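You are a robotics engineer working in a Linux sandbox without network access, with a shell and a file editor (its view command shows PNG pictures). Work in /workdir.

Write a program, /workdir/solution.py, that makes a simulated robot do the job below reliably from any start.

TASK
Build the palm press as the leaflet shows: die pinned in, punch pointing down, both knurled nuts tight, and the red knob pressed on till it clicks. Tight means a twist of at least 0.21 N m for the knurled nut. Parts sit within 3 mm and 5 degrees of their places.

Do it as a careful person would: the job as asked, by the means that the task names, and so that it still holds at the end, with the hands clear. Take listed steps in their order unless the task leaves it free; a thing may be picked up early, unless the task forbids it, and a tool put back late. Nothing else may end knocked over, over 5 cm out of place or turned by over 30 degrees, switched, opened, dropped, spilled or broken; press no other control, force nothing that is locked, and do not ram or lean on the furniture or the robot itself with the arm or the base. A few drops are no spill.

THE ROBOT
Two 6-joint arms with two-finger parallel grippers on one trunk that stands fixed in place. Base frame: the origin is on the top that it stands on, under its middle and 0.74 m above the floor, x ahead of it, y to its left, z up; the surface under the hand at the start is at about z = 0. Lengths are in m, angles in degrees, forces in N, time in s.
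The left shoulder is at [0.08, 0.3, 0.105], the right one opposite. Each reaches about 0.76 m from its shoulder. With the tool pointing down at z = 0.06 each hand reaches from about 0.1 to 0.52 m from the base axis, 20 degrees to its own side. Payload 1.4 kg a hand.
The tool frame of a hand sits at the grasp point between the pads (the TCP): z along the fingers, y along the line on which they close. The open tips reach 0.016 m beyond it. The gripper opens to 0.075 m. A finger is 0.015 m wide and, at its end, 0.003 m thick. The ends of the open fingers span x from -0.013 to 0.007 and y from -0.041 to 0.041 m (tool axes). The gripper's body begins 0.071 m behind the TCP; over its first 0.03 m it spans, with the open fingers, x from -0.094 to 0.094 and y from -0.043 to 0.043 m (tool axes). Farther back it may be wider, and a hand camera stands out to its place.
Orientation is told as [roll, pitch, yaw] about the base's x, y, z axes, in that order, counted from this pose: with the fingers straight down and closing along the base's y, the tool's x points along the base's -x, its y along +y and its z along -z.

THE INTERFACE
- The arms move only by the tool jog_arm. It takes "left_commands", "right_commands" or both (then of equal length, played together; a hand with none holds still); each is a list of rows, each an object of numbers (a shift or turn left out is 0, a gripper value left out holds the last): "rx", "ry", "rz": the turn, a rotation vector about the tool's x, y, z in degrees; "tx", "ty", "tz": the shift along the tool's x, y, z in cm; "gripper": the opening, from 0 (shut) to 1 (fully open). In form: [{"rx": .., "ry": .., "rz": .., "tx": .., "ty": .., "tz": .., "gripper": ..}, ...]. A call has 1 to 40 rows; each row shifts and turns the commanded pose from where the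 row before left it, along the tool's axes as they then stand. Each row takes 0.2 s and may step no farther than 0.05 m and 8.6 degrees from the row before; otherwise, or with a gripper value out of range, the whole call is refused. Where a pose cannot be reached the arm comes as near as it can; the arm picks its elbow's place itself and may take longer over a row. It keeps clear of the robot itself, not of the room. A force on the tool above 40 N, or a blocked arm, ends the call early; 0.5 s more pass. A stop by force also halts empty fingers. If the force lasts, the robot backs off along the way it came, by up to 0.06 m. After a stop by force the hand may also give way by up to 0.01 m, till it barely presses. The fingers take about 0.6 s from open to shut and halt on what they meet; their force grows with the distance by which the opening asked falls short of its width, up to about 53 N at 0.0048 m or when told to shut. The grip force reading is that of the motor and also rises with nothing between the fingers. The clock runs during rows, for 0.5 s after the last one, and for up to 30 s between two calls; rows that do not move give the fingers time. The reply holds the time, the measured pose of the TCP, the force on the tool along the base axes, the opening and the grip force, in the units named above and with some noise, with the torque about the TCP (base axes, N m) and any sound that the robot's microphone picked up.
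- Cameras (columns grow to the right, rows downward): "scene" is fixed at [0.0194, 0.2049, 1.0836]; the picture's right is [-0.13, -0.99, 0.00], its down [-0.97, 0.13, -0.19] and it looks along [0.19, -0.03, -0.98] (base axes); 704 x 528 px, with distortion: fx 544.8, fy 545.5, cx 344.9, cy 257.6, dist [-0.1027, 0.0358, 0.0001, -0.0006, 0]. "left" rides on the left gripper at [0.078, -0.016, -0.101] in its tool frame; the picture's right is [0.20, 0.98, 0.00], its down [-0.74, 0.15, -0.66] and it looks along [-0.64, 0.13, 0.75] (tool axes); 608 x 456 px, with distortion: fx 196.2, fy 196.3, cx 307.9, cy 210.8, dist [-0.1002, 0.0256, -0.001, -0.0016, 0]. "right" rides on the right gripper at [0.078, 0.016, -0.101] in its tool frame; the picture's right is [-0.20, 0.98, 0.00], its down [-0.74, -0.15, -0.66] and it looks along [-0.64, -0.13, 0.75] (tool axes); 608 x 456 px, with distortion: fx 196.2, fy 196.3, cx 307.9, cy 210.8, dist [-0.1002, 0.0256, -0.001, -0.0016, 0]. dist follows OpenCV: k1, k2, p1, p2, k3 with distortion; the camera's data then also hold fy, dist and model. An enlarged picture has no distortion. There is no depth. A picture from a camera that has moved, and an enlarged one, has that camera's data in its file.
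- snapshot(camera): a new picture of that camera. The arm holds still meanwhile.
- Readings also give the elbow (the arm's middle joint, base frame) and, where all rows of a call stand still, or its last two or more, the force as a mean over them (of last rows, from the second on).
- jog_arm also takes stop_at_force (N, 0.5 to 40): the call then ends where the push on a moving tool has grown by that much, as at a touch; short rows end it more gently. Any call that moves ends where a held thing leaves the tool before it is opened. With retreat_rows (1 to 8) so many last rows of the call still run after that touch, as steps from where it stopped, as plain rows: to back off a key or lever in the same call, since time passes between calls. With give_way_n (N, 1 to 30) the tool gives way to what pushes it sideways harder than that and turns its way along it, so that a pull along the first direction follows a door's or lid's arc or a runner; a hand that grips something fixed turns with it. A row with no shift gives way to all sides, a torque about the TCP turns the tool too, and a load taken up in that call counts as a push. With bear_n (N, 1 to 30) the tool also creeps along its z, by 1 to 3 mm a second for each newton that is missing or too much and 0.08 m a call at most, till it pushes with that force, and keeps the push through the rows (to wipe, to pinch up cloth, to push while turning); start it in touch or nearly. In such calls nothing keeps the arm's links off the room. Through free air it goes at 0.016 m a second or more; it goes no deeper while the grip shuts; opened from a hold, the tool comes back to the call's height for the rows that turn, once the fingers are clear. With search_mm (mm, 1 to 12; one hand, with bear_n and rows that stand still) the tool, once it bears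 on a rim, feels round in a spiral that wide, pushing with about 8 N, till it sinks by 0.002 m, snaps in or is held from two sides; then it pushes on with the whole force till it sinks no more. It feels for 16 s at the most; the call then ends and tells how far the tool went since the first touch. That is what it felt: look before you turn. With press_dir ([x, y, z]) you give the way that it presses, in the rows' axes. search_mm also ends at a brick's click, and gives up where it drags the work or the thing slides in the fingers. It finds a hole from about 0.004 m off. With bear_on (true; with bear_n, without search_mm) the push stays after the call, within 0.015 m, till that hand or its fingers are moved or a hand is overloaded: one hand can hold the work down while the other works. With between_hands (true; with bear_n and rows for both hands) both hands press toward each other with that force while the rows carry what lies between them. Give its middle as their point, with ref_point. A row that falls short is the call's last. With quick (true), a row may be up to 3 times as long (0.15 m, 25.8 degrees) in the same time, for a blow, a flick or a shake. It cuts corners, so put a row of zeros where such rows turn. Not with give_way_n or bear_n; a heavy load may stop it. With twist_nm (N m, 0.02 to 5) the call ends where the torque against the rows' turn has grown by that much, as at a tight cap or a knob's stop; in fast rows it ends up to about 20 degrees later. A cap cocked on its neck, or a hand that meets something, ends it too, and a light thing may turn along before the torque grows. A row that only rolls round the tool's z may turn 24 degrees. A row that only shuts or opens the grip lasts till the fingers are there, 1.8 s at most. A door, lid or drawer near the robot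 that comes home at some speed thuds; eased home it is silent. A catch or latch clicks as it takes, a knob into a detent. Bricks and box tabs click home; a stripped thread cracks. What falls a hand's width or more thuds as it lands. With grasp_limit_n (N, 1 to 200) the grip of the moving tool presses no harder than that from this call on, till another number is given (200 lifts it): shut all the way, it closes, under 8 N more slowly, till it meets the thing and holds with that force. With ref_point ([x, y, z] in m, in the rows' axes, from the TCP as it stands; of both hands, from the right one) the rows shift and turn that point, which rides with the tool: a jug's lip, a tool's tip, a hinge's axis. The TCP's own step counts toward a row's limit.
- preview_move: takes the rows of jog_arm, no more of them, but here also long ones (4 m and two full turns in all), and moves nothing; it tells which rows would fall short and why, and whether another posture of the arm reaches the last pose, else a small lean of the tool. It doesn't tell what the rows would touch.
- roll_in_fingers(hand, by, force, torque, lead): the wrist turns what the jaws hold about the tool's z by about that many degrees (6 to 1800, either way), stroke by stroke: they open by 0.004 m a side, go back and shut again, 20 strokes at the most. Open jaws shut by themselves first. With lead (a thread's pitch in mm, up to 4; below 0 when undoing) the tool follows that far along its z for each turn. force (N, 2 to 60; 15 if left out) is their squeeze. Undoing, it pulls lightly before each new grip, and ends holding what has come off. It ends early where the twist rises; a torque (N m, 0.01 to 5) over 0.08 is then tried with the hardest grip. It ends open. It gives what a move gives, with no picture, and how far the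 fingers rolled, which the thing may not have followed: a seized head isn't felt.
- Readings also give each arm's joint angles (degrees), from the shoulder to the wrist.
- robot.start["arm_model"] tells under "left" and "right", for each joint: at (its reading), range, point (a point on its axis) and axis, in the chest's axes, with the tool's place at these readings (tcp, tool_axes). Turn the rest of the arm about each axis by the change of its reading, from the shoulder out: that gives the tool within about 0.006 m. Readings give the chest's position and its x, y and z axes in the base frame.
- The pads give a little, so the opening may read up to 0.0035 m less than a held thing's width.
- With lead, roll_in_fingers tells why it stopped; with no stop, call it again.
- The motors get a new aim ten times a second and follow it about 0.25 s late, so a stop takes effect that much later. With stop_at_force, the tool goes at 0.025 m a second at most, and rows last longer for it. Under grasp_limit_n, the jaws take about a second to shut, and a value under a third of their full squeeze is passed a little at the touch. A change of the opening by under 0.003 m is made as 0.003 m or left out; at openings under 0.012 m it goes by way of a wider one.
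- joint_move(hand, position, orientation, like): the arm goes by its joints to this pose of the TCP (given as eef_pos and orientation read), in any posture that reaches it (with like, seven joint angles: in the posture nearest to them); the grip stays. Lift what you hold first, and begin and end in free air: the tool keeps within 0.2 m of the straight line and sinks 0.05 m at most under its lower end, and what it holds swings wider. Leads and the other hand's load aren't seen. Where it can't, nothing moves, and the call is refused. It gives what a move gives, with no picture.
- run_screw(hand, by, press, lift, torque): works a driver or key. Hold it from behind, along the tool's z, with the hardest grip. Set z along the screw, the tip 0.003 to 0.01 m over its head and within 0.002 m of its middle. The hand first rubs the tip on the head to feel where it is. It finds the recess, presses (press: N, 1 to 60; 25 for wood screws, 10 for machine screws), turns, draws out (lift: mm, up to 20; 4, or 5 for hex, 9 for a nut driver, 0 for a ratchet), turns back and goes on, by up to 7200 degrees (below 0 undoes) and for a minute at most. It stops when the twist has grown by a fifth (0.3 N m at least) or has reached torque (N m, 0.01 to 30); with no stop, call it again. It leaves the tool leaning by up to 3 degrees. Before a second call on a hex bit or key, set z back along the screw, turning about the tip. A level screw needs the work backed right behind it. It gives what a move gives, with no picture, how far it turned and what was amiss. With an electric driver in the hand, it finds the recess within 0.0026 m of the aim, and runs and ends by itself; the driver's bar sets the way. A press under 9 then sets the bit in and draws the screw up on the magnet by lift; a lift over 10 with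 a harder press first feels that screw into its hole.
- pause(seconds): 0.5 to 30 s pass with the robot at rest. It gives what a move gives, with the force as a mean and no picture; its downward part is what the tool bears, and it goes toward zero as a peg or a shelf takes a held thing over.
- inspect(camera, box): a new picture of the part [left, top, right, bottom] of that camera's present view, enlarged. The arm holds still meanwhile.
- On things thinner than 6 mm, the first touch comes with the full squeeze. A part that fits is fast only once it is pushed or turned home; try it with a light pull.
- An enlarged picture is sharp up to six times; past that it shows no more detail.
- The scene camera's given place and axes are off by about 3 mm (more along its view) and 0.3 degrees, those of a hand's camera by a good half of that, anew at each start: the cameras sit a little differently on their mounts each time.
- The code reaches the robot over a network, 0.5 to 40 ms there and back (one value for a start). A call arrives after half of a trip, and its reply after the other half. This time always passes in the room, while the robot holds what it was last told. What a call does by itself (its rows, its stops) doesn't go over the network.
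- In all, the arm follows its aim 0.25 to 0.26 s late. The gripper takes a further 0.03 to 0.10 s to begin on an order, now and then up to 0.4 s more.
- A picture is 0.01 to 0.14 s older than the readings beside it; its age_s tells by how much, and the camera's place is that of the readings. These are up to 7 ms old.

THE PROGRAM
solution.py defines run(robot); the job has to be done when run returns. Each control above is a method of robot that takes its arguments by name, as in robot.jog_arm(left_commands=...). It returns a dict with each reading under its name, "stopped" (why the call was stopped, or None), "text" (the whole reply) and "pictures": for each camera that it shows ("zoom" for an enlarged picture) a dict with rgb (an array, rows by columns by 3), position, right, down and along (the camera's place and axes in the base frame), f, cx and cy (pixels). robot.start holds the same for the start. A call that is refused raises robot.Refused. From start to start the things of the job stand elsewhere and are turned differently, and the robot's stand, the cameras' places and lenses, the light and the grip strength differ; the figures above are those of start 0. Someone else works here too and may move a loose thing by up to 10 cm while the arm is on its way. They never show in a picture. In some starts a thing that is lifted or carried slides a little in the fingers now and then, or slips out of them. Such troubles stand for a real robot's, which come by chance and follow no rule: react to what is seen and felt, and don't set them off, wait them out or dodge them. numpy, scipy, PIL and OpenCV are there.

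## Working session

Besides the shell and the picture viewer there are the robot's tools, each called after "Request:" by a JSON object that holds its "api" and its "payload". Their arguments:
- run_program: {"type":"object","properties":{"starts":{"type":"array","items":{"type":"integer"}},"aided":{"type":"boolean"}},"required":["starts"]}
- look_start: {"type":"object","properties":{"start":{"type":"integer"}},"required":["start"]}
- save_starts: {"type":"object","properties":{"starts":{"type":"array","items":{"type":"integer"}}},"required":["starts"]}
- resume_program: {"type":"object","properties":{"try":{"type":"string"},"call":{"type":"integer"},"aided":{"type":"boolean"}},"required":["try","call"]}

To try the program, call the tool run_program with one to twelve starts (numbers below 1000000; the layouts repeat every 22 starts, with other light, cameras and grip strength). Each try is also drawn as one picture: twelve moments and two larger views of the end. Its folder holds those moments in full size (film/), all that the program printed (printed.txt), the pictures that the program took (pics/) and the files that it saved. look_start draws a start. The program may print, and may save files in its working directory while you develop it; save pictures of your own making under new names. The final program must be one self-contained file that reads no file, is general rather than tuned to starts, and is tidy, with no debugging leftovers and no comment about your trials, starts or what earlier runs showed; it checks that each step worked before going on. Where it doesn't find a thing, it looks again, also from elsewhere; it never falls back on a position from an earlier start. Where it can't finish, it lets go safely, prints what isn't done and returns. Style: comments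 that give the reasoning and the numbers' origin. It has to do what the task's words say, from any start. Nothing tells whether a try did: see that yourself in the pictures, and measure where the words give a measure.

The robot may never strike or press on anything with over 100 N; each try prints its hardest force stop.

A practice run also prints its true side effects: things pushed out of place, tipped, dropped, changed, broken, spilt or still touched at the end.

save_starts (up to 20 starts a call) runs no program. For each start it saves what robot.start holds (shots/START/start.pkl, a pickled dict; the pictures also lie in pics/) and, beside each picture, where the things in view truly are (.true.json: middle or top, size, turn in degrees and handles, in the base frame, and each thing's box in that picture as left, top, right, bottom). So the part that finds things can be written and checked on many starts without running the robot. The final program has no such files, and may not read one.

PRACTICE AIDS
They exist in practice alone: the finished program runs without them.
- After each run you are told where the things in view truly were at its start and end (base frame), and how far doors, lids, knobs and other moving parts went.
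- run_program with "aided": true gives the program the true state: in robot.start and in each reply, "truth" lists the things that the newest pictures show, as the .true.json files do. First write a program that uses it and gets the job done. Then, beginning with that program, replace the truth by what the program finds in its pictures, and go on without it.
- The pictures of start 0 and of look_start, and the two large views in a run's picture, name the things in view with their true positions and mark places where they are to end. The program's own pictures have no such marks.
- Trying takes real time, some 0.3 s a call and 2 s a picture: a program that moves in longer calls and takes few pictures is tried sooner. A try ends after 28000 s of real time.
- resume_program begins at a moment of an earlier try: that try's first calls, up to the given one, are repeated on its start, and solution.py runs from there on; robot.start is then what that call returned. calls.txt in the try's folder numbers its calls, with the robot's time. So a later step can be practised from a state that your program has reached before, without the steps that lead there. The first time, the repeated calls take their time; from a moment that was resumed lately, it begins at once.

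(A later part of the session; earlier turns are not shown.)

```bash
cd /workdir/dev; cat src/80_fastening.py src/90_job.py aid.py
```

```text
# ---------------------------------------------------------------- screwing on a nut

# Twists in N m, over what the wrist's friction shows while the nut runs free. The job asks for
# 0.21; the margin is for the reading's error.
TWIST_AIM, TWIST_ENOUGH = 0.48, 0.33


def twist_home(arm, goal, idle):
    """Wind the soft wrist up 3 degrees at a time. Returns the greatest twist that the nut bore."""
    start, axis, borne = arm.pose, pose(at=goal[:3, 3]), 0.0
    for angle in np.arange(3, 46, 3) * DEG:
        aim = axis @ spin(-angle) @ inv(axis) @ start
        if joint_room(arm.joints(aim))[0] < DEG:
            break
        stopped = arm.send(arm.joints(aim)[[0, 0, 0]] + arm.bias)
        twist, lag = arm.reply[arm.side + "_torque"][2] - idle, between(aim, arm.pose)[5]
        note("twist", twist=str(round(twist, 2)), lag=lag / DEG, why=stopped)
        # A twist that is real also bends the wrist, by about 11 degrees for each N m.
        if lag > 2.5 * DEG:
            borne = max(borne, twist)
        if stopped or borne > TWIST_AIM:
            break
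    arm.go_slack()
    return borne


def screw_on(table, arm, seat, goal):
    """Set the held nut on its stud and run it down, in clockwise strokes as long as the arm makes."""
    def turned(angles):
        # The pads are long enough to hold the nut all along its 7 mm of thread from one height.
        return arm.joints([raised(goal, 3 * MM) @ spin(angle) @ inv(arm.grip) for angle in angles])

    def now():
        return yaw_of(inv(goal) @ arm.pose @ arm.grip)

    def swing(angle):
        """With open fingers, turn the hand round the stud to this angle."""
        arm.set_gap(arm.width + 9 * MM, 30 * MM)
        arm.follow(turned(np.linspace(now(), angle, int(abs(angle - now()) / (8 * DEG)) + 2)[1:]))

    def regrip(angle):
        swing(angle)
        arm.set_gap(arm.width - SQUEEZE, 30 * MM)
        if not arm.holding:
            raise Trouble("the nut is no longer on its stud")

    line_up(table, arm, seat, goal, seat.entries[0])
    lower(arm, goal, 0, 3 * MM)
    note("on stud", by=arm.height_over(goal))
    angles = np.arange(120, -150, -6) * DEG
    q = turned(angles)
    barred = (comfort(q[:, None]) < 0.3) | (
        table.clearance(arm, np.nan_to_num(q), arm.width + 9 * MM, table.standing()) < 0)
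    first = angles[barred & (angles > 0)].min(initial=126 * DEG) - 6 * DEG
    last = angles[barred & (angles < 0)].max(initial=-150 * DEG) + 6 * DEG
    if last > -45 * DEG:
        raise Trouble("the hand has no room to turn the nut")
    start, total, borne, idle = 0, 0, 0, []
    # The thread is 5.5 turns long.
    while total < 9 * 2 * np.pi and borne < TWIST_ENOUGH:
        stroke = turned(np.arange(start, last - DEG, -6 * DEG))
        stopped = arm.send(arm.with_lead(stroke, free=False), twist_nm=0.3)
        total += max(start - now(), 30 * DEG)
        note("stroke", total=total / DEG, tq=str(arm.reply[arm.side + "_torque"][2]), why=stopped, off=between(goal, arm.pose @ arm.grip))
        if stopped:
            regrip(min(first, last + 70 * DEG))
            borne = twist_home(arm, goal, np.clip(np.median(idle or [0.15]), 0.05, 0.3))
        else:
            idle.append(arm.reply[arm.side + "_torque"][2])
        if borne < TWIST_ENOUGH:
            regrip(start := first)
    swing(0)
    if borne < TWIST_ENOUGH:
        raise Trouble("the nut turns without getting tight")
    print(f"The nut is tight: it bore {borne:.2f} N m after {total / (2 * np.pi):.1f} turns.")


# ---------------------------------------------------------------- pressing on the knob

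def bear_down(arm, T, force):
    """Push the held part, whose pose is to stay T, straight down with this force.

    The wrist is far softer than the shoulder, so a command that merely lies lower would tip the
    hand. Instead each joint is led by the torque that this force asks of it.
    """
    q = arm.joints(T @ inv(arm.grip))[0]
    if joint_room(q) < 0:
        raise Trouble(f"the {arm.side} arm cannot press there")
    lead = arm.lifting(q, -force)
    aim = q + arm.bias + lead + arm.slack * np.clip(lead / (0.5 * DEG), -1, 1)
    aim = np.clip(aim, JOINT_LOW + DEG, JOINT_HIGH - DEG)
    return arm.send(np.linspace(inverse(arm.side, arm.command)[0], aim, 4)[[1, 2, 3, 3]])


def press_on(table, arm, seat, goal):
    """Slip the held knob over the rod's tip and press, harder by 3 N a step, till it clicks."""
    insert(table, arm, seat, goal, 0)
    heard, force = len(arm.sounds), 1
    # 28 N here reads as about 31 N, safely under the robot's own stop at 40 N.
    while force < 28 and not {"snap", "click"} & set(arm.sounds[heard:]):
        force += 3
        stopped = bear_down(arm, raised(goal, arm.height_over(goal)), force)
        note("press", force=force, off=between(goal, arm.pose @ arm.grip), f=arm.reply[arm.side + "_contact_force"], why=stopped, heard=arm.sounds[heard:])
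        if stopped:
            break
    # The ram has sunk on its springs; let it rise again gently.
    for force in range(force - 4, -1, -4):
        bear_down(arm, raised(goal, arm.height_over(goal)), force)
    if not {"snap", "click"} & set(arm.sounds[heard:]):
        raise Trouble("the knob does not click")


# ---------------------------------------------------------------- the job

def seats_of(table):
    """The leaflet's steps in their order, with heights from the sizes of the parts below each."""
    def on_posts(kind, z, entries, **options):
        return [Seat(table, kind, x, y, z, entries, **options) for x, y in POSTS]

    def holes(z):
        return [(0, POST_Y, z), (0, -POST_Y, z)]

    # A ring meets first the stud's tip and then the post's shoulder, 21 mm lower.
    return [Seat(table, DIE, POST_X, 0, PLATE_TOP, [5.5], [(-18, 0, 0), (18, 0, 0)], hover=85),
            Seat(table, PIN, PIN_X, 0, 12.6, [17, 11.4], hover=75, flat=0.7),
            *on_posts(COLLAR, 24, [124, 103], slides=True),
            *on_posts(SPRING, 44, [104, 83], slides=True),
            Seat(table, RAM, POST_X, 0, 68, [64, 43], holes(16), flat=0.7),
            *on_posts(SPACER, 98, [50, 29], slides=True),
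            Seat(table, CROSSHEAD, POST_X, 0, 128, [20], holes(0)),
            *on_posts(NUT, 140, [8], flat=0.03),
            Seat(table, ROD, POST_X, 0, 98, [42, 8], flat=0.7),
            Seat(table, KNOB, POST_X, 0, 171, [12], hover=8)]


def loose_ones(table, kind, near):
    """The parts of a kind that lie on the table; looks for one, first near a point, if none is known."""
    for search in ([(near, 0.16)] if near is not None else []) + [((0.25, 0), 1.0)] * 2:
        if any(not thing.built for thing in table.best(kind)) and search[1] == 1.0:
            break
        look_over(table, [kind], *search)
    loose = [thing for thing in table.best(kind) if not thing.built]
    if not loose:
        raise Trouble(f"no {kind.name} is to be seen")
    return loose


def take(table, plan, thing):
    """Pick the part; a posture in which that went wrong is avoided from then on."""
    posture = plan.arm.error.joints(thing.T @ plan.grip.T)[0]
    try:
        pick(table, plan.arm, thing, plan.grip)
    except Trouble as trouble:
        if not isinstance(trouble, NotThere):
            plan.arm.shunned.append(posture)
        raise


def fetch(table, seat, near):
    """Take a part for this seat; one that no grip brings there is first set down another way.

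    Returns the arm and the planned pose in the press.
    """
    for _ in range(6):
        loose, seatings = loose_ones(table, seat.kind, near), {}
        plan, thing = max(((plan_direct(table, thing, thing.T, seat, seatings), thing) for thing in loose),
                          key=lambda pair: pair[0].merit)
        relay = Plan()
        if plan.merit < 0.12:
            relay, other = max(((plan_relay(table, thing, seat, seatings), thing) for thing in loose),
                               key=lambda pair: pair[0].merit)
        for p, t in [(plan, thing)] + ([(relay, other)] if relay.merit else []): note("=====plan" if p is plan else "=====relay", kind=seat.kind, merit=p.merit * 1000, at=t.middle, lean=round(lean_of(t.T) / DEG), how=p.arm and (p.arm.side, p.grip.key[0], round(p.grip.tilt / DEG), round(heading_of(t.T @ p.grip.T) / DEG), round(tilt_of(p.goal @ p.grip.T) / DEG), round(heading_of(p.goal @ p.grip.T) / DEG), round(lean_of(p.goal) / DEG)), release=p.release)
        if plan.merit > 0.3 * relay.merit:
            take(table, plan, thing)
            return plan.arm, plan.goal
        if not relay.merit:
            break
        take(table, relay, other)
        near = set_down(table, relay.arm, relay.goal)
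    raise NotThere(f"no grip brings the {seat.kind.name} to its place", thing)


def place(table, arm, seat, goal, release):
    """Build the held part in, let go of it and make sure by a picture that it sits."""
    thing = arm.held
    hover(table, arm, seat, goal)
    if seat.kind is NUT:
        screw_on(table, arm, seat, goal)
    elif seat.kind is KNOB:
        press_on(table, arm, seat, goal)
    else:
        insert(table, arm, seat, goal, release)
    let_go(table, arm, goal)
    confirm(table, arm, thing, goal)


def confirm(table, arm, thing, goal):
    thing.T, thing.built = goal, True
    seen = seen_at(table, arm, thing, goal)
    if seen is None or norm(apply(seen, thing.kind.middle) - thing.middle) > 3 * MM:
        thing.built = False
        raise NotThere(f"the {thing.kind.name} is not seen in its place", thing)
    if thing.kind is ROD:
        thing.T = seen


def fell_home(table, seat, near):
    """Whether a part that slipped out right over its seat has dropped into it."""
    if near is None or seat.kind in (NUT, KNOB) or norm(near[:2] - seat.T[:2, 3]) > 25 * MM:
        return False
    thing = Thing(seat.kind, seat.T)
    table.things.append(thing)
    try:
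        confirm(table, min(table.arms, key=lambda arm: norm(arm.pose[:3, 3] - near)), thing, seat.T)
    except NotThere:
        table.things.remove(thing)
        return False
    return True


def recover(table, trouble):
    """Bring the hands clear after a trouble. Returns where to look for a part that is gone, if one is."""
    near = None
    if isinstance(trouble, NotThere) and trouble.thing is not table.base:
        near = trouble.thing.middle
        table.things.remove(trouble.thing)
    for arm in table.arms:
        if arm.held and not arm.holding:
            near = table.lose(arm.held, apply(arm.pose @ arm.grip, arm.held.kind.middle))
            arm.held = None
        if table.clearance(arm, arm.q, arm.opening, table.standing(), arm.load)[0] < 15 * MM or arm.pose[2, 3] < 0.1:
            arm.go_slack()
            if not arm.held:
                arm.set_gap(max(arm.opening, arm.width + LET_GO))
            table.withdraw(arm)
    return near


def build_in(table, seat):
    """One step of the leaflet, tried again after whatever went wrong."""
    near, misses, trouble = None, 0, None
    if seat.kind is KNOB:
        # The rod has play in its socket, so the knob goes to where its tip was seen.
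        seat.T[:2, 3] = apply(table.best(ROD)[0].T, (0, 0, 85 * MM))[:2]
    for _ in range(12):
        try:
            if trouble:
                last, trouble = trouble, None
                near, misses = recover(table, last), misses + 1
                if fell_home(table, seat, near):
                    return
            arm, planned = next((arm for arm in table.arms if arm.held), None), []
            if arm is None:
                arm, goal = fetch(table, seat, near)
                planned, misses = [goal], 0
            merit, goal, release = plan_seating(table, arm, seat, Grip(inv(arm.grip), arm.width), arm.held, planned)
            note("seating", merit=merit * 1000, release=release)
            if merit and misses < 2:
                return place(table, arm, seat, goal, release)
            near = put_aside(table, arm)
        except Trouble as error:
            print(f"Trouble with the {seat.kind.name}: {error}.")
            note("TROUBLE", why=str(error))
            trouble = error
    if trouble:
        recover(table, trouble)
    raise Trouble(f"the {seat.kind.name} could not be built in")


def clear_hands(table):
    """Set down what is held and draw both arms in, as far as that can be done."""
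    for arm in table.arms:
        try:
            if arm.held:
                put_aside(table, arm)
            table.park(arm)
        except (Trouble, arm.robot.Refused) as trouble:
            print(f"The {arm.side} arm stays where it is: {trouble}.")


def run(robot):
    table, left = Table(robot), ["every part"]
    try:
        set_up(table)
        seats = seats_of(table)
        for number, seat in enumerate(seats):
            left = [later.kind.name for later in seats[number:]]
            save_state(table, number)
            build_in(table, seat)
        print("The press is built.")
    except (Trouble, robot.Refused) as trouble:
        print(f"Stopped: {trouble}. Not built in: {', '.join(left)}.")
    clear_hands(table)
# ---- development helpers
import pickle,time,json,os,sys,traceback
np.set_printoptions(precision=2,suppress=True,linewidth=220)
NAMES={'brass die':DIE,'red die pin':PIN,'brass collar':COLLAR,'yellow press spring':SPRING,'white spacer':SPACER,'ram plate':RAM,'green crosshead':CROSSHEAD,'knurled nut':NUT,'push rod':ROD,'red palm knob':KNOB,'pin block':BLOCK,'wooden rest':REST,'leaflet':LEAFLET,'press base':BASE}
def from_truth(t):
    k=NAMES.get(t['name'])
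    if k is None:
        k=SPOOL if 'spool' in t['name'] else ROLL if 'roll' in t['name'] or 'webbing' in t['name'] else None
        if k is None: return None
    yaw=t['yaw']*DEG+(0 if k in(BLOCK,REST) else np.pi/2);c=np.array(t['centre'])
    if k is LEAFLET: return Thing(k,shift(c[0],c[1])@spin(yaw)@shift(-.029)@k.rests[0])
    return Thing(k,pose(rz(yaw),c-rz(yaw)@k.middle))
def true_things(reply): return [x for x in map(from_truth,reply['truth']) if x]
def drawn(pic,items,scale=1):
    im=cv2.resize(pic.rgb[...,::-1],None,fx=scale,fy=scale,interpolation=cv2.INTER_CUBIC)
    for solids,T in items:
        for u in outline(solids,T,pic,3)[1]: cv2.circle(im,tuple(np.round(((u+.5)*scale-.5)*16).astype(int)),8,(255,0,255),-1,cv2.LINE_AA,4)
    return im
def mm(d): return np.r_[d[:3]*1000,d[3:]/DEG]
class Watchdog(BaseException): pass
class Rec:
    """records all calls (without pixels: those are in pics/)"""
    def __init__(s,robot,limit=900,calls=1500):
        import signal
        def ring(*a): raise Watchdog('WATCHDOG alarm')
        try: signal.signal(signal.SIGALRM,ring);signal.alarm(limit+60)
        except Exception as e: print('no alarm',e)
        s.t0=time.time();s.limit=limit;s.calls=calls
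        s.robot=robot;s.start=robot.start;s.Refused=robot.Refused;s.f=open('rec.pkl','wb');s.n=0;s.dump('start',{},robot.start)
    def dump(s,name,kw,r):
        r=dict(r)
        if 'pictures' in r: r['pictures']={c:{k:v for k,v in p.items() if k!='rgb'} for c,p in r['pictures'].items()}
        pickle.dump((s.n,name,kw,r),s.f);s.f.flush()
    def __getattr__(s,name):
        def call(**kw):
            if time.time()-s.t0>s.limit or s.n>s.calls: raise Watchdog('WATCHDOG %d calls %d s'%(s.n,time.time()-s.t0))
            s.n+=1;r=getattr(s.robot,name)(**kw);s.dump(name,kw,r);return r
        return call
def load_rec(folder):
    f=open(folder+'/rec.pkl','rb');out=[]
    while True:
        try: out.append(pickle.load(f))
        except EOFError: break
    files=sorted((x for x in os.listdir(folder+'/pics') if x.endswith('.png') and not x.startswith('000_')),key=lambda x:int(x.split('_')[0]));k=0
    for n,name,kw,r in out:
        for c,p in (r.get('pictures') or {}).items():
            if n==0: p['file']=f'{folder}/pics/000_{c}.png'
            elif k<len(files): p['file']=f'{folder}/pics/{files[k]}';k+=1
    return out
def with_pixels(folder,e):
    r=dict(e[3])
    if r.get('pictures'): r['pictures']={c:dict(p,rgb=cv2.imread(p['file'])[...,::-1].copy()) for c,p in r['pictures'].items()}
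    return r
class Replay:
    class Refused(Exception): pass
    class End(BaseException): pass
    def __init__(s,folder,until=None):
        s.folder=folder;s.log=load_rec(folder);s.start=with_pixels(folder,s.log[0]);s.n=0;s.until=until
    def __getattr__(s,name):
        def call(**kw):
            s.n+=1
            if s.n>=len(s.log) or s.n==s.until or s.log[s.n][1]!=name: raise Replay.End(s.n)
            return with_pixels(s.folder,s.log[s.n])
        return call

NOTE=dict(n=0,robot=None,save=True)
def note(what,picture=None,kind=None,T=None,**kw):
    def f(v):
        if isinstance(v,np.ndarray): return str(mm(v) if v.shape==(6,) else v*1000)
        if isinstance(v,(float,np.floating)): return '%.1fmm'%(v*1000) if abs(v)<.2 and v!=0 else '%.2f'%v
        return str(v)
    n=NOTE['robot'].n if NOTE['robot'] else 0
    if picture is not None and NOTE['save']:
        NOTE['n']+=1;os.makedirs('n',exist_ok=True);im=drawn(picture,[(kind.solids,T)] if kind else [])
        cv2.imwrite('n/%03d_%s.jpg'%(NOTE['n'],what),im[::-1,::-1] if picture.rgb.shape[1]<700 else im);what+='#%d'%NOTE['n']
    print(n,what,kind.name if kind else '',*(k+'='+f(v) for k,v in kw.items()),flush=True,file=NOTE.get('log') or sys.stdout)

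class _P(pickle.Pickler):
    def persistent_id(s,o):
        if o is NOTE['robot']: return 'robot'
        if isinstance(o,(Kind,list)) and any(v is o for v in (HAND_BODY,*LOOSE,BASE,LEAFLET,ARM_FOOT,ARM_LINK,WHOLE_HAND)) or (isinstance(o,type) and o.__name__ in globals() and globals()[o.__name__] is o and o.__module__==Thing.__module__):
            for k,v in globals().items():
                if v is o: return k
class _U(pickle.Unpickler):
    def persistent_load(s,k): return NOTE['robot'] if k=='robot' else globals()[k]
def save_state(*x):
    n=NOTE['robot'].n;os.makedirs('st',exist_ok=True)
    for a in x[0].arms+[x[0].scene]: a.lens.hiders=[];a.lens.smooth=None;a.lens.rgb=a.lens.rgb[:1]
    for a in x[0].arms: a.reply={k:v for k,v in a.reply.items() if k!='pictures'}
    _P(open('st/%d.pkl'%n,'wb')).dump(x);note('state',x=x[1:])
def load_state(run,n):
    NOTE['robot'].n=n
    return _U(open('/workdir/runs/%s/st/%d.pkl'%(run,n),'rb')).load()

def keep_view(what,pic,kind,T):
    "saves a picture with its camera for fitting sizes later"
    os.makedirs('v',exist_ok=True);NOTE['v']=NOTE.get('v',0)+1
    d=dict(rgb=pic.rgb,right=pic.T[:3,0],down=pic.T[:3,1],along=pic.T[:3,2],position=pic.eye,f=pic.focal[0],fy=pic.focal[1],cx=pic.centre[0],cy=pic.centre[1])
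    arm=NOTE['arm']
    pickle.dump(dict(what=what,pic=d,grey=pic.grey,kind=kind.name,T=T,tool=arm.pose,opening=arm.opening),open('v/%03d_%s_%s.pkl'%(NOTE['v'],what,kind.name.replace(' ','')),'wb'))
def load_views(pattern):
    import glob;out=[]
    for f in sorted(glob.glob(pattern)):
        v=pickle.load(open(f,'rb'));p=v['pic']=Picture(v['pic']);p.grey=v['grey'];v['file']=f
        p.hiders=[(HAND_BODY,v['tool'])]+[(pieces,v['tool']@shift(y=sign*(v['opening']/2-MM))) for sign,pieces in FINGERS.items()];out.append(v)
    return out

def keep_patch(pic,paint,patch):
    "saves a picture with pose and hiders for tuning the search offline"
    if not NOTE.get('keep'): return
    os.makedirs('v',exist_ok=True);NOTE['v']=NOTE.get('v',0)+1
    import copy;p=copy.copy(pic);p.smooth=None
    if paint is not None and pic.dist.any(): p=None
    _P(open('v/%03d.pkl'%NOTE['v'],'wb')).dump((p,paint,patch))
def keep_held(pic,arm,T):
    if not NOTE.get('keep'): return
    os.makedirs('h',exist_ok=True);import copy;p=copy.copy(pic);p.smooth=None;p.rgb=None
    _P(open('h/%d.pkl'%NOTE['robot'].n,'wb')).dump((p,arm.held.kind,arm.held.T,T,arm.pose))
def load_patch(f):
    p,paint,patch=_U(open(f,'rb')).load()
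    if p is not None: p.smooth=cv2.GaussianBlur(p.rgb.astype(np.float32),(0,0),1.0)
    return p,paint,patch
def layout(k):
    "true things of a layout from the saved starts"
    import glob;out={}
    for f in glob.glob('/workdir/shots/%d/pics/*.true.json'%(k%22)):
        for t in json.load(open(f))['things']: out[t['name'],*np.round(t['centre'],2)]=t
    return list(out.values())
def compare(things,truth):
    left=list(things);bad=[];errs=[]
    for t in truth:
        x=from_truth(t);c=np.array(t['centre'])
        m=min((y for y in left if y.kind is x.kind),key=lambda y:norm(y.middle-c),default=None)
        if m is None or norm(m.middle-c)>(.05 if x.kind is LEAFLET else .02): bad.append('MISS %s %s'%(t['name'],c))
        else: left.remove(m);errs.append('%s %.0f/%.2f'%(x.kind.name[:6],norm(m.middle-c)*1000,m.score))
    print(*errs,sep=', ');print(*bad,*('EXTRA %s %s %.2f'%(y.kind.name,y.middle,y.score) for y in left),sep='; ')
```

```bash
cd /workdir/dev; cat src/30_pictures.py src/35_colours.py; cat tl.sh o_tr.py o_relay.py
```

```text
# ---------------------------------------------------------------- measuring in pictures

class Picture:
    """A picture, its lens, and the camera's pose T (x to the right, y down, z along the view)."""

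    def __init__(self, data):
        self.rgb = data["rgb"]
        self.size = np.array(self.rgb.shape[1::-1])
        u, _, v = np.linalg.svd(np.array([data["right"], data["down"], data["along"]]).T)
        self.T = self.read = pose(u @ v, data["position"])
        self.focal = np.array([data["f"], data.get("fy", data["f"])])
        self.centre = np.array([data["cx"], data["cy"]])
        self.dist = np.array(data["dist"][:4]) if "dist" in data else np.zeros(4)
        self.smooth = cv2.GaussianBlur(self.rgb.astype(np.float32), (0, 0), 1.0)
        self.hiders = []    # (solids, pose) of whatever is known to stand in the view

    @property
    def eye(self):
        return self.T[:3, 3]

    def project(self, points):
        local = apply(inv(self.T), points)
        x, y = (local[..., k] / np.maximum(local[..., 2], 1e-3) for k in (0, 1))
        k1, k2, p1, p2 = self.dist
        r2 = np.minimum(x * x + y * y, 9.0)
        k = 1 + k1 * r2 + k2 * r2 * r2
        return np.stack([x * k + 2 * p1 * x * y + p2 * (r2 + 2 * x * x),
                         y * k + p1 * (r2 + 2 * y * y) + 2 * p2 * x * y], -1) * self.focal + self.centre

    def rays(self, pixels):
        flat = (np.reshape(pixels, (-1, 1, 2)) - self.centre) / self.focal
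        flat = cv2.undistortPoints(flat, np.eye(3), self.dist)[:, 0]
        return np.c_[flat, np.ones(len(flat))] @ self.T[:3, :3].T

    def on_level(self, pixels, z):
        """Where the pixels' rays meet the level z; far away if they never do."""
        rays = self.rays(pixels)
        return self.eye + rays * (z - self.eye[2]) / np.minimum(rays[:, 2:], -1e-3)

    def shows(self, points, border=3):
        """Which points lie inside the frame and behind nothing known."""
        pixels = self.project(points)
        shown = ((pixels > border) & (pixels < self.size - 1 - border)).all(1)
        shown &= (points - self.eye) @ self.T[:3, 2] > 0.01
        for solids, T in self.hiders:
            shown &= ~hidden(solids, T, self.eye, points)
        return shown


@functools.cache
def ball_round(*solids):
    """The middle of a ball that holds the solids, and its radius squared."""
    corners = np.vstack([solid.corners for solid in solids])
    return corners.mean(0), 1.05 * ((corners - corners.mean(0)) ** 2).sum(1).max()


def hidden(solids, T, eye, points):
    # Only rays that pass through the ball round the solids need a closer test.
    middle, square = ball_round(*solids)
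    way, rays = apply(T, middle) - eye, points - eye
    hid = (rays @ way) ** 2 > (way @ way - square) * np.einsum("ij,ij->i", rays, rays)
    if hid.any():
        back = inv(T)
        eye, points = apply(back, eye), apply(back, points[hid])
        hid[hid] = np.any([solid.hides(eye, points) for solid in solids], axis=0)
    return hid


def outline(solids, T, picture, spacing=4):
    """Points every few pixels along the edges in view, their pixels and their normals there."""
    eye = apply(inv(T), picture.eye)
    drawn = [solid.outline(eye, spacing * norm(eye - solid.corners.mean(0)) / picture.focal[0])
             for solid in solids if solid.edges]
    points = apply(T, np.vstack([p for p, _ in drawn]))
    along = np.vstack([t for _, t in drawn]) @ T[:3, :3].T
    shown = picture.shows(points) & ~hidden(solids, T, picture.eye, points)
    points, along = points[shown], along[shown]
    pixels = picture.project(points)
    run = picture.project(points + 0.1 * MM * along) - pixels
    run /= np.linalg.norm(run, axis=1, keepdims=True) + 1e-12
    return points, pixels, np.c_[-run[:, 1], run[:, 0]]


def find_edges(picture, pixels, normals, reach):
    """Along each normal: how far off the likeliest change of colour lies, and how sharp it is."""
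    steps = np.arange(-reach - 1, reach + 1.01, 0.5)
    across = (pixels[:, None] + steps[:, None] * normals[:, None]).astype(np.float32)
    aside = (normals[:, None, ::-1] * [1, -1]).astype(np.float32)
    colour = sum(cv2.remap(picture.smooth, across + np.float32(k) * aside, None, cv2.INTER_CUBIC,
                           borderMode=cv2.BORDER_REPLICATE) for k in (-1.5, 0, 1.5)) / 3
    slope, steps = np.linalg.norm(colour[:, 2:] - colour[:, :-2], axis=2), steps[1:-1]
    before, here, after = slope[:, :-2], slope[:, 1:-1], slope[:, 2:]
    nearness = np.exp(-0.5 * (steps[1:-1] / (0.7 * reach)) ** 2)
    merit = np.where((here >= before) & (here > after), np.sqrt(here) * nearness, 0)
    best = np.arange(len(merit)), merit.argmax(1)
    a, b, c = before[best], here[best], after[best]
    offset = steps[1:-1][best[1]] + 0.25 * (a - c) / np.minimum(a - 2 * b + c, -1e-6)
    return offset, np.where(merit[best] > 0, b, 0)


def spread(across, up, lean, yaw):
    """The covariance of a pose from its deviations in mm and degrees."""
    return np.diag(np.r_[np.array([across, across, up]) * MM, np.array([lean, lean, yaw]) * DEG] ** 2)


def fit(solids, T, pictures, covariance, reaches=(12, 8, 5, 3, 3, 2), about=(0, 0, 0)):
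    """Move the solids till their edges lie on those of the pictures.

    The search narrows through `reaches` (pixels), and the pose is held to T by `covariance`,
    which counts from the point `about` of the solids' frame. Returns the pose, the share of
    edge points that agree within a pixel, and the new covariance.
    """
    start, prior, agreement = T @ pose(at=about), np.linalg.inv(covariance), 0.0
    now, information = start, prior
    for reach in reaches:
        rows, offsets, sharpness = [], [], []
        for picture in pictures:
            points, pixels, normals = outline(solids, now @ pose(at=-np.array(about)), picture)
            if len(points):
                pull = np.stack([((picture.project(points + 1e-5 * axis) - pixels) * normals).sum(1)
                                 for axis in np.eye(3)], axis=1) / 1e-5
                rows.append(np.c_[pull, np.cross(points - now[:3, 3], pull)])
                offset, sharp = find_edges(picture, pixels, normals, reach)
                offsets.append(offset)
                sharpness.append(sharp)
        if sum(map(len, rows)) < 10:
            return T, 0.0, covariance
        J, offset, sharp = np.vstack(rows), np.concatenate(offsets), np.concatenate(sharpness)
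        step, gone = np.zeros(6), between(start, now)
        for scale in np.array([0.6, 0.4, 0.25, 0.25]) * reach:
            # Faint and stray edges count less. Neighbouring points err alike, so each one is
            # taken as good to 2 pixels only.
            weight = np.clip((sharp - 1.5) / 5, 0, 1) / (1 + ((offset - J @ step) / scale) ** 2) ** 2 / 4
            information = (J.T * weight) @ J + prior
            step = np.linalg.solve(information, (J.T * weight) @ offset - prior @ gone)
        now = nudged(now, step)
        agreement = np.mean((np.abs(offset - J @ step) < 1) & (sharp > 3))
    return now @ pose(at=-np.array(about)), agreement, np.linalg.inv(information)


# ---------------------------------------------------------------- finding things in pictures

def ramp(value, low, high):
    return np.clip((value - low) / (high - low), 0, 1)


def table_colour(picture):
    """The table is grey, so its median colour in a wide picture gives the light's cast."""
    grid = np.mgrid[0.1:0.45:0.02, -0.5:0.5:0.02, 0:1].reshape(3, -1).T
    columns, rows = picture.project(grid[picture.shows(grid)]).astype(int).T
    return np.median(picture.smooth[rows, columns] if len(rows) > 20
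                     else picture.smooth.reshape(-1, 3), axis=0)


def paints(image, grey, window):
    """For each pixel, how surely (0 to 1) it is red, warm (brass, yellow, wood), green or pale.

    Pale is what outshines the table within `window` pixels, so that sunlit patches do not count.
    """
    r, g, b = np.moveaxis(np.log(image * (grey.mean() / grey).astype(np.float32) + 12), 2, 0)
    red = ramp(r - g, 0.35, 0.55) * ramp((r - g) - (g - b), 0.15, 0.35)
    warm = ramp(r - b, 0.25, 0.45) * ramp(g - b, 0.12, 0.25) * (1 - red)
    green = ramp(g - r, 0.12, 0.25) * ramp(g - b, -0.08, 0.0)
    g = np.ascontiguousarray(g)
    # The opening alone would take the shadows round things for the table's own brightness.
    step = max(int(window / 8), 1)
    table = np.maximum(cv2.morphologyEx(g, cv2.MORPH_OPEN, np.ones((int(window) | 1,) * 2, np.uint8)),
                       cv2.resize(percentile_filter(g[::step, ::step], 35, 15), g.shape[::-1]))
    pale = ramp(g - table, 0.2, 0.4) * (1 - np.maximum(np.maximum(red, warm), green))
    return {"green": green, "red": red, "pale": pale, "warm": warm}


class Clues:
    """A picture shrunk to `grain` metres a pixel at some point: its paints, and its edges by direction."""

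    def __init__(self, picture, point, grain):
        self.picture = picture
        depth = max((point - picture.eye) @ picture.T[:3, 2], 0.03)
        self.scale = float(np.clip(depth / picture.focal[0] / grain, 0.1, 1))
        image = cv2.resize(picture.rgb, None, fx=self.scale, fy=self.scale,
                           interpolation=cv2.INTER_AREA).astype(np.float32)
        # No pale part is over 45 mm wide.
        self.paints = paints(image, picture.grey, 45 * MM / depth * picture.focal[0] * self.scale)
        light = cv2.GaussianBlur(np.log(image + 12), (0, 0), 0.7)
        dx, dy = (cv2.Sobel(light, -1, 1 - k, k) / 8 for k in (0, 1))
        self.edges = []
        for angle in np.arange(8) * np.pi / 8:
            c, s = np.float32(np.cos(angle)), np.float32(np.sin(angle))
            across = np.linalg.norm(dx * c + dy * s, axis=2) - np.linalg.norm(dy * c - dx * s, axis=2)
            self.edges.append(ramp(across, 0.01, 0.12))

    def shrunk(self, pixels):
        return (pixels + 0.5) * self.scale - 0.5

    def stencil(self, kind, T, corner, size):
        """Masks of where each paint of the kind shows, and (under None) of the whole thing."""
        masks = {}
        for solid in kind.solids:
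            shape = self.shrunk(self.picture.project(apply(T, solid.corners))) - corner
            hull = cv2.convexHull((np.clip(shape, -2000, 2000) * 16).astype(np.int32))
            for paint in {solid.paint, None}:
                cv2.fillConvexPoly(masks.setdefault(paint, np.zeros(size[::-1], np.uint8)), hull, 1, shift=4)
        return masks

    def match(self, kind, T, reach):
        """Slide the thing, as it would look at T, up to `reach` shrunk pixels each way.

        Returns the best merit (edges where it has edges, its paint inside and none round it;
        1 at most) and the shift in pixels of the picture.
        """
        _, pixels, normals = outline(kind.solids, T, self.picture, 2 / self.scale)
        if len(pixels) < 12:
            return 0.0, np.zeros(2)
        pixels = np.round(self.shrunk(pixels)).astype(int)
        corner, size = pixels.min(0) - 4, np.ptp(pixels, axis=0) + 9

        def window(image, outside):
            move = np.float32([[1, 0, reach - corner[0]], [0, 1, reach - corner[1]]])
            return cv2.warpAffine(image, move, tuple(size + 2 * reach), flags=cv2.INTER_NEAREST,
                                  borderValue=outside)

        span = 2 * reach + 1
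        edges = [window(image, 0.3) for image in self.edges]
        bins = np.round(np.arctan2(normals[:, 1], normals[:, 0]) / (np.pi / 8)).astype(int) % 8
        merit = sum(edges[k][y:y + span, x:x + span] for (x, y), k in zip(pixels - corner, bins)) / len(bins)
        masks = self.stencil(kind, T, corner, size)
        inside = masks[kind.paint]
        band = (cv2.dilate(masks[None], np.ones((7, 7), np.uint8))
                - cv2.dilate(masks[None], np.ones((3, 3), np.uint8)))
        template = (inside / max(inside.sum(), 1) - band / max(band.sum(), 1)).astype(np.float32)
        merit += cv2.matchTemplate(window(self.paints[kind.paint], 0.5), template, cv2.TM_CCORR)
        _, best, _, at = cv2.minMaxLoc(merit)
        return best / 2, (np.array(at) - reach) / self.scale

    def slide(self, kind, T, distance):
        """The merit and pose of the thing after sliding it up to `distance` over the table."""
        middle = apply(T, kind.middle)
        depth = max((middle - self.picture.eye) @ self.picture.T[:3, 2], 0.03)
        merit, move = self.match(kind, T, int(distance / depth * self.picture.focal[0] * self.scale) + 1)
        found = self.picture.on_level(self.picture.project(middle) + move, middle[2])[0]
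        return merit, pose(at=found - middle) @ T
#!/bin/bash
# tl.sh RUN from to : log lines between two call numbers
awk -v a=$2 -v b=$3 '$1>=a && $1<=b' /workdir/runs/$1/log.txt | grep -v "${4:-guess#}" | awk '{k=$2;sub(/#.*/,"",k); if(k=="base"&&$1==p)next; p=(k=="base")?$1:-1; print}' | cut -c1-${5:-200}
from lib import *
run,name,a,b=sys.argv[1],sys.argv[2],int(sys.argv[3]),int(sys.argv[4])
near=np.array(eval(sys.argv[5])) if len(sys.argv)>5 else None
last=None
for n,nm,kw,r in load_rec('/workdir/runs/'+run):
    if not a<=n<=b: continue
    side='left' if 'left_commands' in kw or kw.get('hand')=='left' else 'right' if 'right_commands' in kw or kw.get('hand')=='right' else None
    ts=[(t['centre'],t['yaw'],t['tilt']) for t in r.get('truth',[]) if name in t['name'] and (near is None or norm(np.array(t['centre'])[:2]-near)<.12)]
    if side or ts!=last: print(n,nm[:4],*((side[0],len(kw.get(side+'_commands',[])),r[side+'_eef_pos'],r[side+'_orientation'],r[side+'_finger_gap'],r[side+'_contact_force']) if side else ()),ts if ts!=last else '',r['stopped'] or '',*re.findall('heard.*',r['text'])[:1])
    last=ts
from lib import *
class N: n=0
NOTE['robot']=N()
import sys
run=sys.argv[1];kinds=sys.argv[2].split(',')
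fs=sorted(int(f[:-4]) for f in os.listdir('/workdir/runs/%s/st'%run))
rng=np.random.default_rng(1)
for f in fs:
    tb,num=load_state(run,f);seat=seats_of(tb)[num];kind=seat.kind
    if num in(3,5,8,11) or not any(k in kind.name for k in kinds): continue
    for a in tb.arms: a.q=np.r_[-25*DEG,LIFTED,0];a.shunned=[]
    thing=[t for t in tb.best(kind) if not t.built][0]
    for r,rest in enumerate(kind.rests):
      for trial in range(int(sys.argv[3])):
        for _ in range(100):
            p=np.array([rng.uniform(.15,.42),rng.uniform(-.35,.35),.01])
            if nearest(p[None,None],tb.standing(thing)+FIXTURES,.2)[0]>kind.radius+.012: break
        thing.T=shift(*p[:2])@spin(rng.uniform(0,7))@rest;s='';t0=time.time()
        for k in range(5):
            c={};plan=plan_direct(tb,thing,thing.T,seat,c);rel=plan_relay(tb,thing,seat,c) if plan.merit<.12 else Plan()
            if plan.merit>.3*rel.merit: s+=' SEAT %.2f g%d t%d>%d rel%d'%(plan.merit,plan.grip.key[0],plan.grip.tilt/DEG,round(np.arccos(-(plan.goal@plan.grip.T)[2,2])/DEG),plan.release*1000);break
            if not rel.merit: s+=' NONE';break
            g=rel.goal;up=g[2,:3]
            s+=' relay %.3f g%d t%d>%d lean%d drop%d;'%(rel.merit,rel.grip.key[0],rel.grip.tilt/DEG,round(tilt_of(g@rel.grip.T)/DEG),round(lean_of(g)/DEG),round(apply(g,kind.corners)[:,2].min()*1000))
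            rs=[x[1] for x in ways_to_set_down(rel.arm,kind,g,rel.grip)];x=min(rs,key=lambda x:norm(x[2,:3]-up));thing.T=shift(*apply(g,kind.middle)[:2])@x
        print(kind.name,r,'lean',round(lean_of(rest)/DEG),p[:2],s,'%.0fs'%(time.time()-t0),flush=True)
```

View /workdir/start0/pics/000_scene.png

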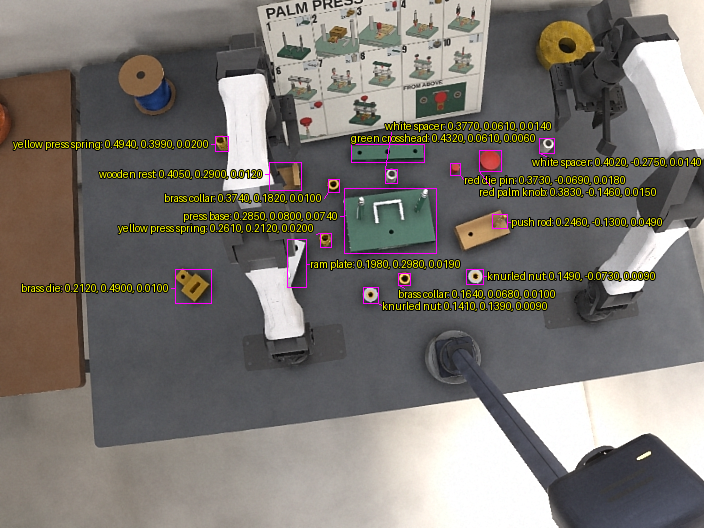

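```bash
cd /workdir/runs/030; ls; for d in */; do echo "== $d"; grep -v "^The nut is tight" $d/printed.txt | cut -c1-170 | head -20; done
```

```text
dev
pics
runs
shots
solution.py
start0
view
== dev/
== pics/
== runs/
== shots/
== start0/
== view/bash: cd: /workdir/runs/030: No such file or directory
grep: dev//printed.txt: No such file or directory
grep: pics//printed.txt: No such file or directory
grep: runs//printed.txt: No such file or directory
grep: shots//printed.txt: No such file or directory
grep: start0//printed.txt: No such file or directory
grep: view//printed.txt: No such file or directory
```

```bash
cd /workdir/runs; ls; for d in 030*; do echo "== $d"; grep -v "^The nut is tight" $d/printed.txt | cut -c1-170 | head -16; done
```

```text
003_start0
004_start0
005_start0
006_start0
007_start0
008_start0
009_start0
010_start0
011_start0
012_start0
013_start0
014_start0
015_start0
016_start15
016_start2
016_start6
017_start0
018_start0
019_start0
020_start0
021_start0
022_start0
023_start0
024_start0
025_start0
026_start30
026_start32
026_start35
027_start30
027_start32
027_start35
028_start45
028_start47
028_start54
028_start57
028_start58
028_start61
029_start44
029_start45
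029_start46
029_start47
030_start45
030_start70
030_start71
030_start72
030_start73
030_start74
030_start75
030_start76
030_start77
030_start79
030_start80
030_start83
031_start71
032_start71
== 030_start45
Trouble with the die: the left arm stopped: out of reach.
Trouble with the die: the left arm stopped: stopped in row 13 (left hand): the held thing left the tool; the commanded pose is now the measured one.
Trouble with the die: no die is to be seen.
Trouble with the die: no die is to be seen.
Trouble with the die: the die is not where it was seen.
Trouble with the die: no grip brings the die to its place.
Trouble with the die: no die is to be seen.
Trouble with the die: no die is to be seen.
Trouble with the die: no grip brings the die to its place.
Trouble with the die: the die is not where it was seen.
Trouble with the die: the die is not where it was seen.
Trouble with the die: no die is to be seen.
Stopped: the die could not be built in. Not built in: die, die pin, collar, collar, spring, spring, ram plate, spacer, spacer, crosshead, knurled nut, knurled nut, push r
cpu 773 real 2152
== 030_start70
Trouble with the collar: the collar is not where it was seen.
Trouble with the spring: the spring does not go in.
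Trouble with the knurled nut: no grip brings the knurled nut to its place.
The press is built.
cpu 124 real 1704
== 030_start71
Trouble with the collar: no grip brings the collar to its place.
Trouble with the collar: no grip brings the collar to its place.
Trouble with the collar: no grip brings the collar to its place.
Trouble with the collar: no grip brings the collar to its place.
Trouble with the collar: no grip brings the collar to its place.
Trouble with the collar: no grip brings the collar to its place.
Trouble with the collar: no grip brings the collar to its place.
Trouble with the collar: no grip brings the collar to its place.
Trouble with the collar: no grip brings the collar to its place.
Trouble with the collar: no grip brings the collar to its place.
Trouble with the collar: no grip brings the collar to its place.
Trouble with the collar: no grip brings the collar to its place.
Stopped: the collar could not be built in. Not built in: collar, spring, spring, ram plate, spacer, spacer, crosshead, knurled nut, knurled nut, push rod, knob.
cpu 131 real 673
== 030_start72
Trouble with the crosshead: the left arm stopped: out of reach.
Trouble with the crosshead: the left arm stopped: out of reach.
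Trouble with the crosshead: the left arm stopped: out of reach.
Trouble with the crosshead: the left arm stopped: out of reach.
Trouble with the crosshead: the left arm stopped: out of reach.
Trouble with the crosshead: the left arm stopped: out of reach.
Trouble with the crosshead: the left arm stopped: out of reach.
Trouble with the crosshead: the left arm stopped: out of reach.
Trouble with the crosshead: the left arm stopped: out of reach.
Trouble with the crosshead: the left arm stopped: out of reach.
Trouble with the crosshead: the left arm stopped: out of reach.
Trouble with the crosshead: the left arm stopped: out of reach.
Stopped: the crosshead could not be built in. Not built in: crosshead, knurled nut, knurled nut, push rod, knob.
cpu 84 real 748
== 030_start73
Trouble with the die: the die is not seen in its place.
Trouble with the die: the right arm stopped: stopped in row 18 (right hand): the arm was blocked; the commanded pose is now the measured one.
Trouble with the die: no die is to be seen.
Trouble with the die: no die is to be seen.
Trouble with the die: the right arm stopped: stopped in row 16 (right hand): the arm was blocked; the commanded pose is now the measured one.
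Trouble with the die: no die is to be seen.
Trouble with the die: no die is to be seen.
Trouble with the die: no die is to be seen.
Trouble with the die: no free way for the left arm.
Trouble with the die: no die is to be seen.
Trouble with the die: no die is to be seen.
Trouble with the die: the right arm stopped: stopped in row 16 (right hand): the arm was blocked; the commanded pose is now the measured one.
Stopped: the die could not be built in. Not built in: die, die pin, collar, collar, spring, spring, ram plate, spacer, spacer, crosshead, knurled nut, knurled nut, push r
cpu 927 real 2440
== 030_start74
The press is built.
cpu 84 real 1407
== 030_start75
The press is built.
cpu 64 real 1302
== 030_start76
Trouble with the collar: the right arm stopped: out of reach.
Trouble with the collar: the right arm stopped: out of reach.
Trouble with the collar: the collar is held up 19 mm over its place.
Trouble with the spring: the spring does not go in.
Trouble with the spring: the left hand is held 8 mm off its aim.
Trouble with the spring: the spring is not where it was seen.
Trouble with the ram plate: from close by it is a ram plate that leans 148 degrees.
Trouble with the ram plate: no grip brings the ram plate to its place.
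Trouble with the ram plate: the ram plate is held up 70 mm over its place.
Trouble with the knurled nut: the knurled nut is not where it was seen.
The press is built.
cpu 153 real 1770
== 030_start77
Trouble with the knurled nut: the knurled nut is not where it was seen.
The press is built.
cpu 91 real 1684
== 030_start79
Trouble with the ram plate: the ram plate is not where it was seen.
Trouble with the spacer: the spacer is not where it was seen.
Trouble with the spacer: the spacer is not where it was seen.
Trouble with the spacer: no spacer is to be seen.
Trouble with the spacer: no spacer is to be seen.
Trouble with the knurled nut: no grip brings the knurled nut to its place.
Trouble with the knurled nut: the knurled nut is not where it was seen.
Trouble with the knurled nut: the knurled nut is not where it was seen.
Trouble with the knob: the right arm stopped: out of reach.
Trouble with the knob: the right arm stopped: out of reach.
Trouble with the knob: the right arm stopped: out of reach.
The press is built.
cpu 698 real 2831
== 030_start80
Trouble with the die pin: the left arm stopped: out of reach.
Trouble with the die pin: the left arm stopped: out of reach.
Trouble with the spring: the spring does not go in.
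Trouble with the ram plate: from close by it is a ram plate that leans 48 degrees.
Trouble with the ram plate: from close by it is a ram plate that leans 91 degrees.
The press is built.
cpu 96 real 1561
== 030_start83
Trouble with the spring: the left arm stopped: out of reach.
Stopped: it found no way there; nothing moved. Not built in: spring, ram plate, spacer, spacer, crosshead, knurled nut, knurled nut, push rod, knob.
cpu 85 real 667
```

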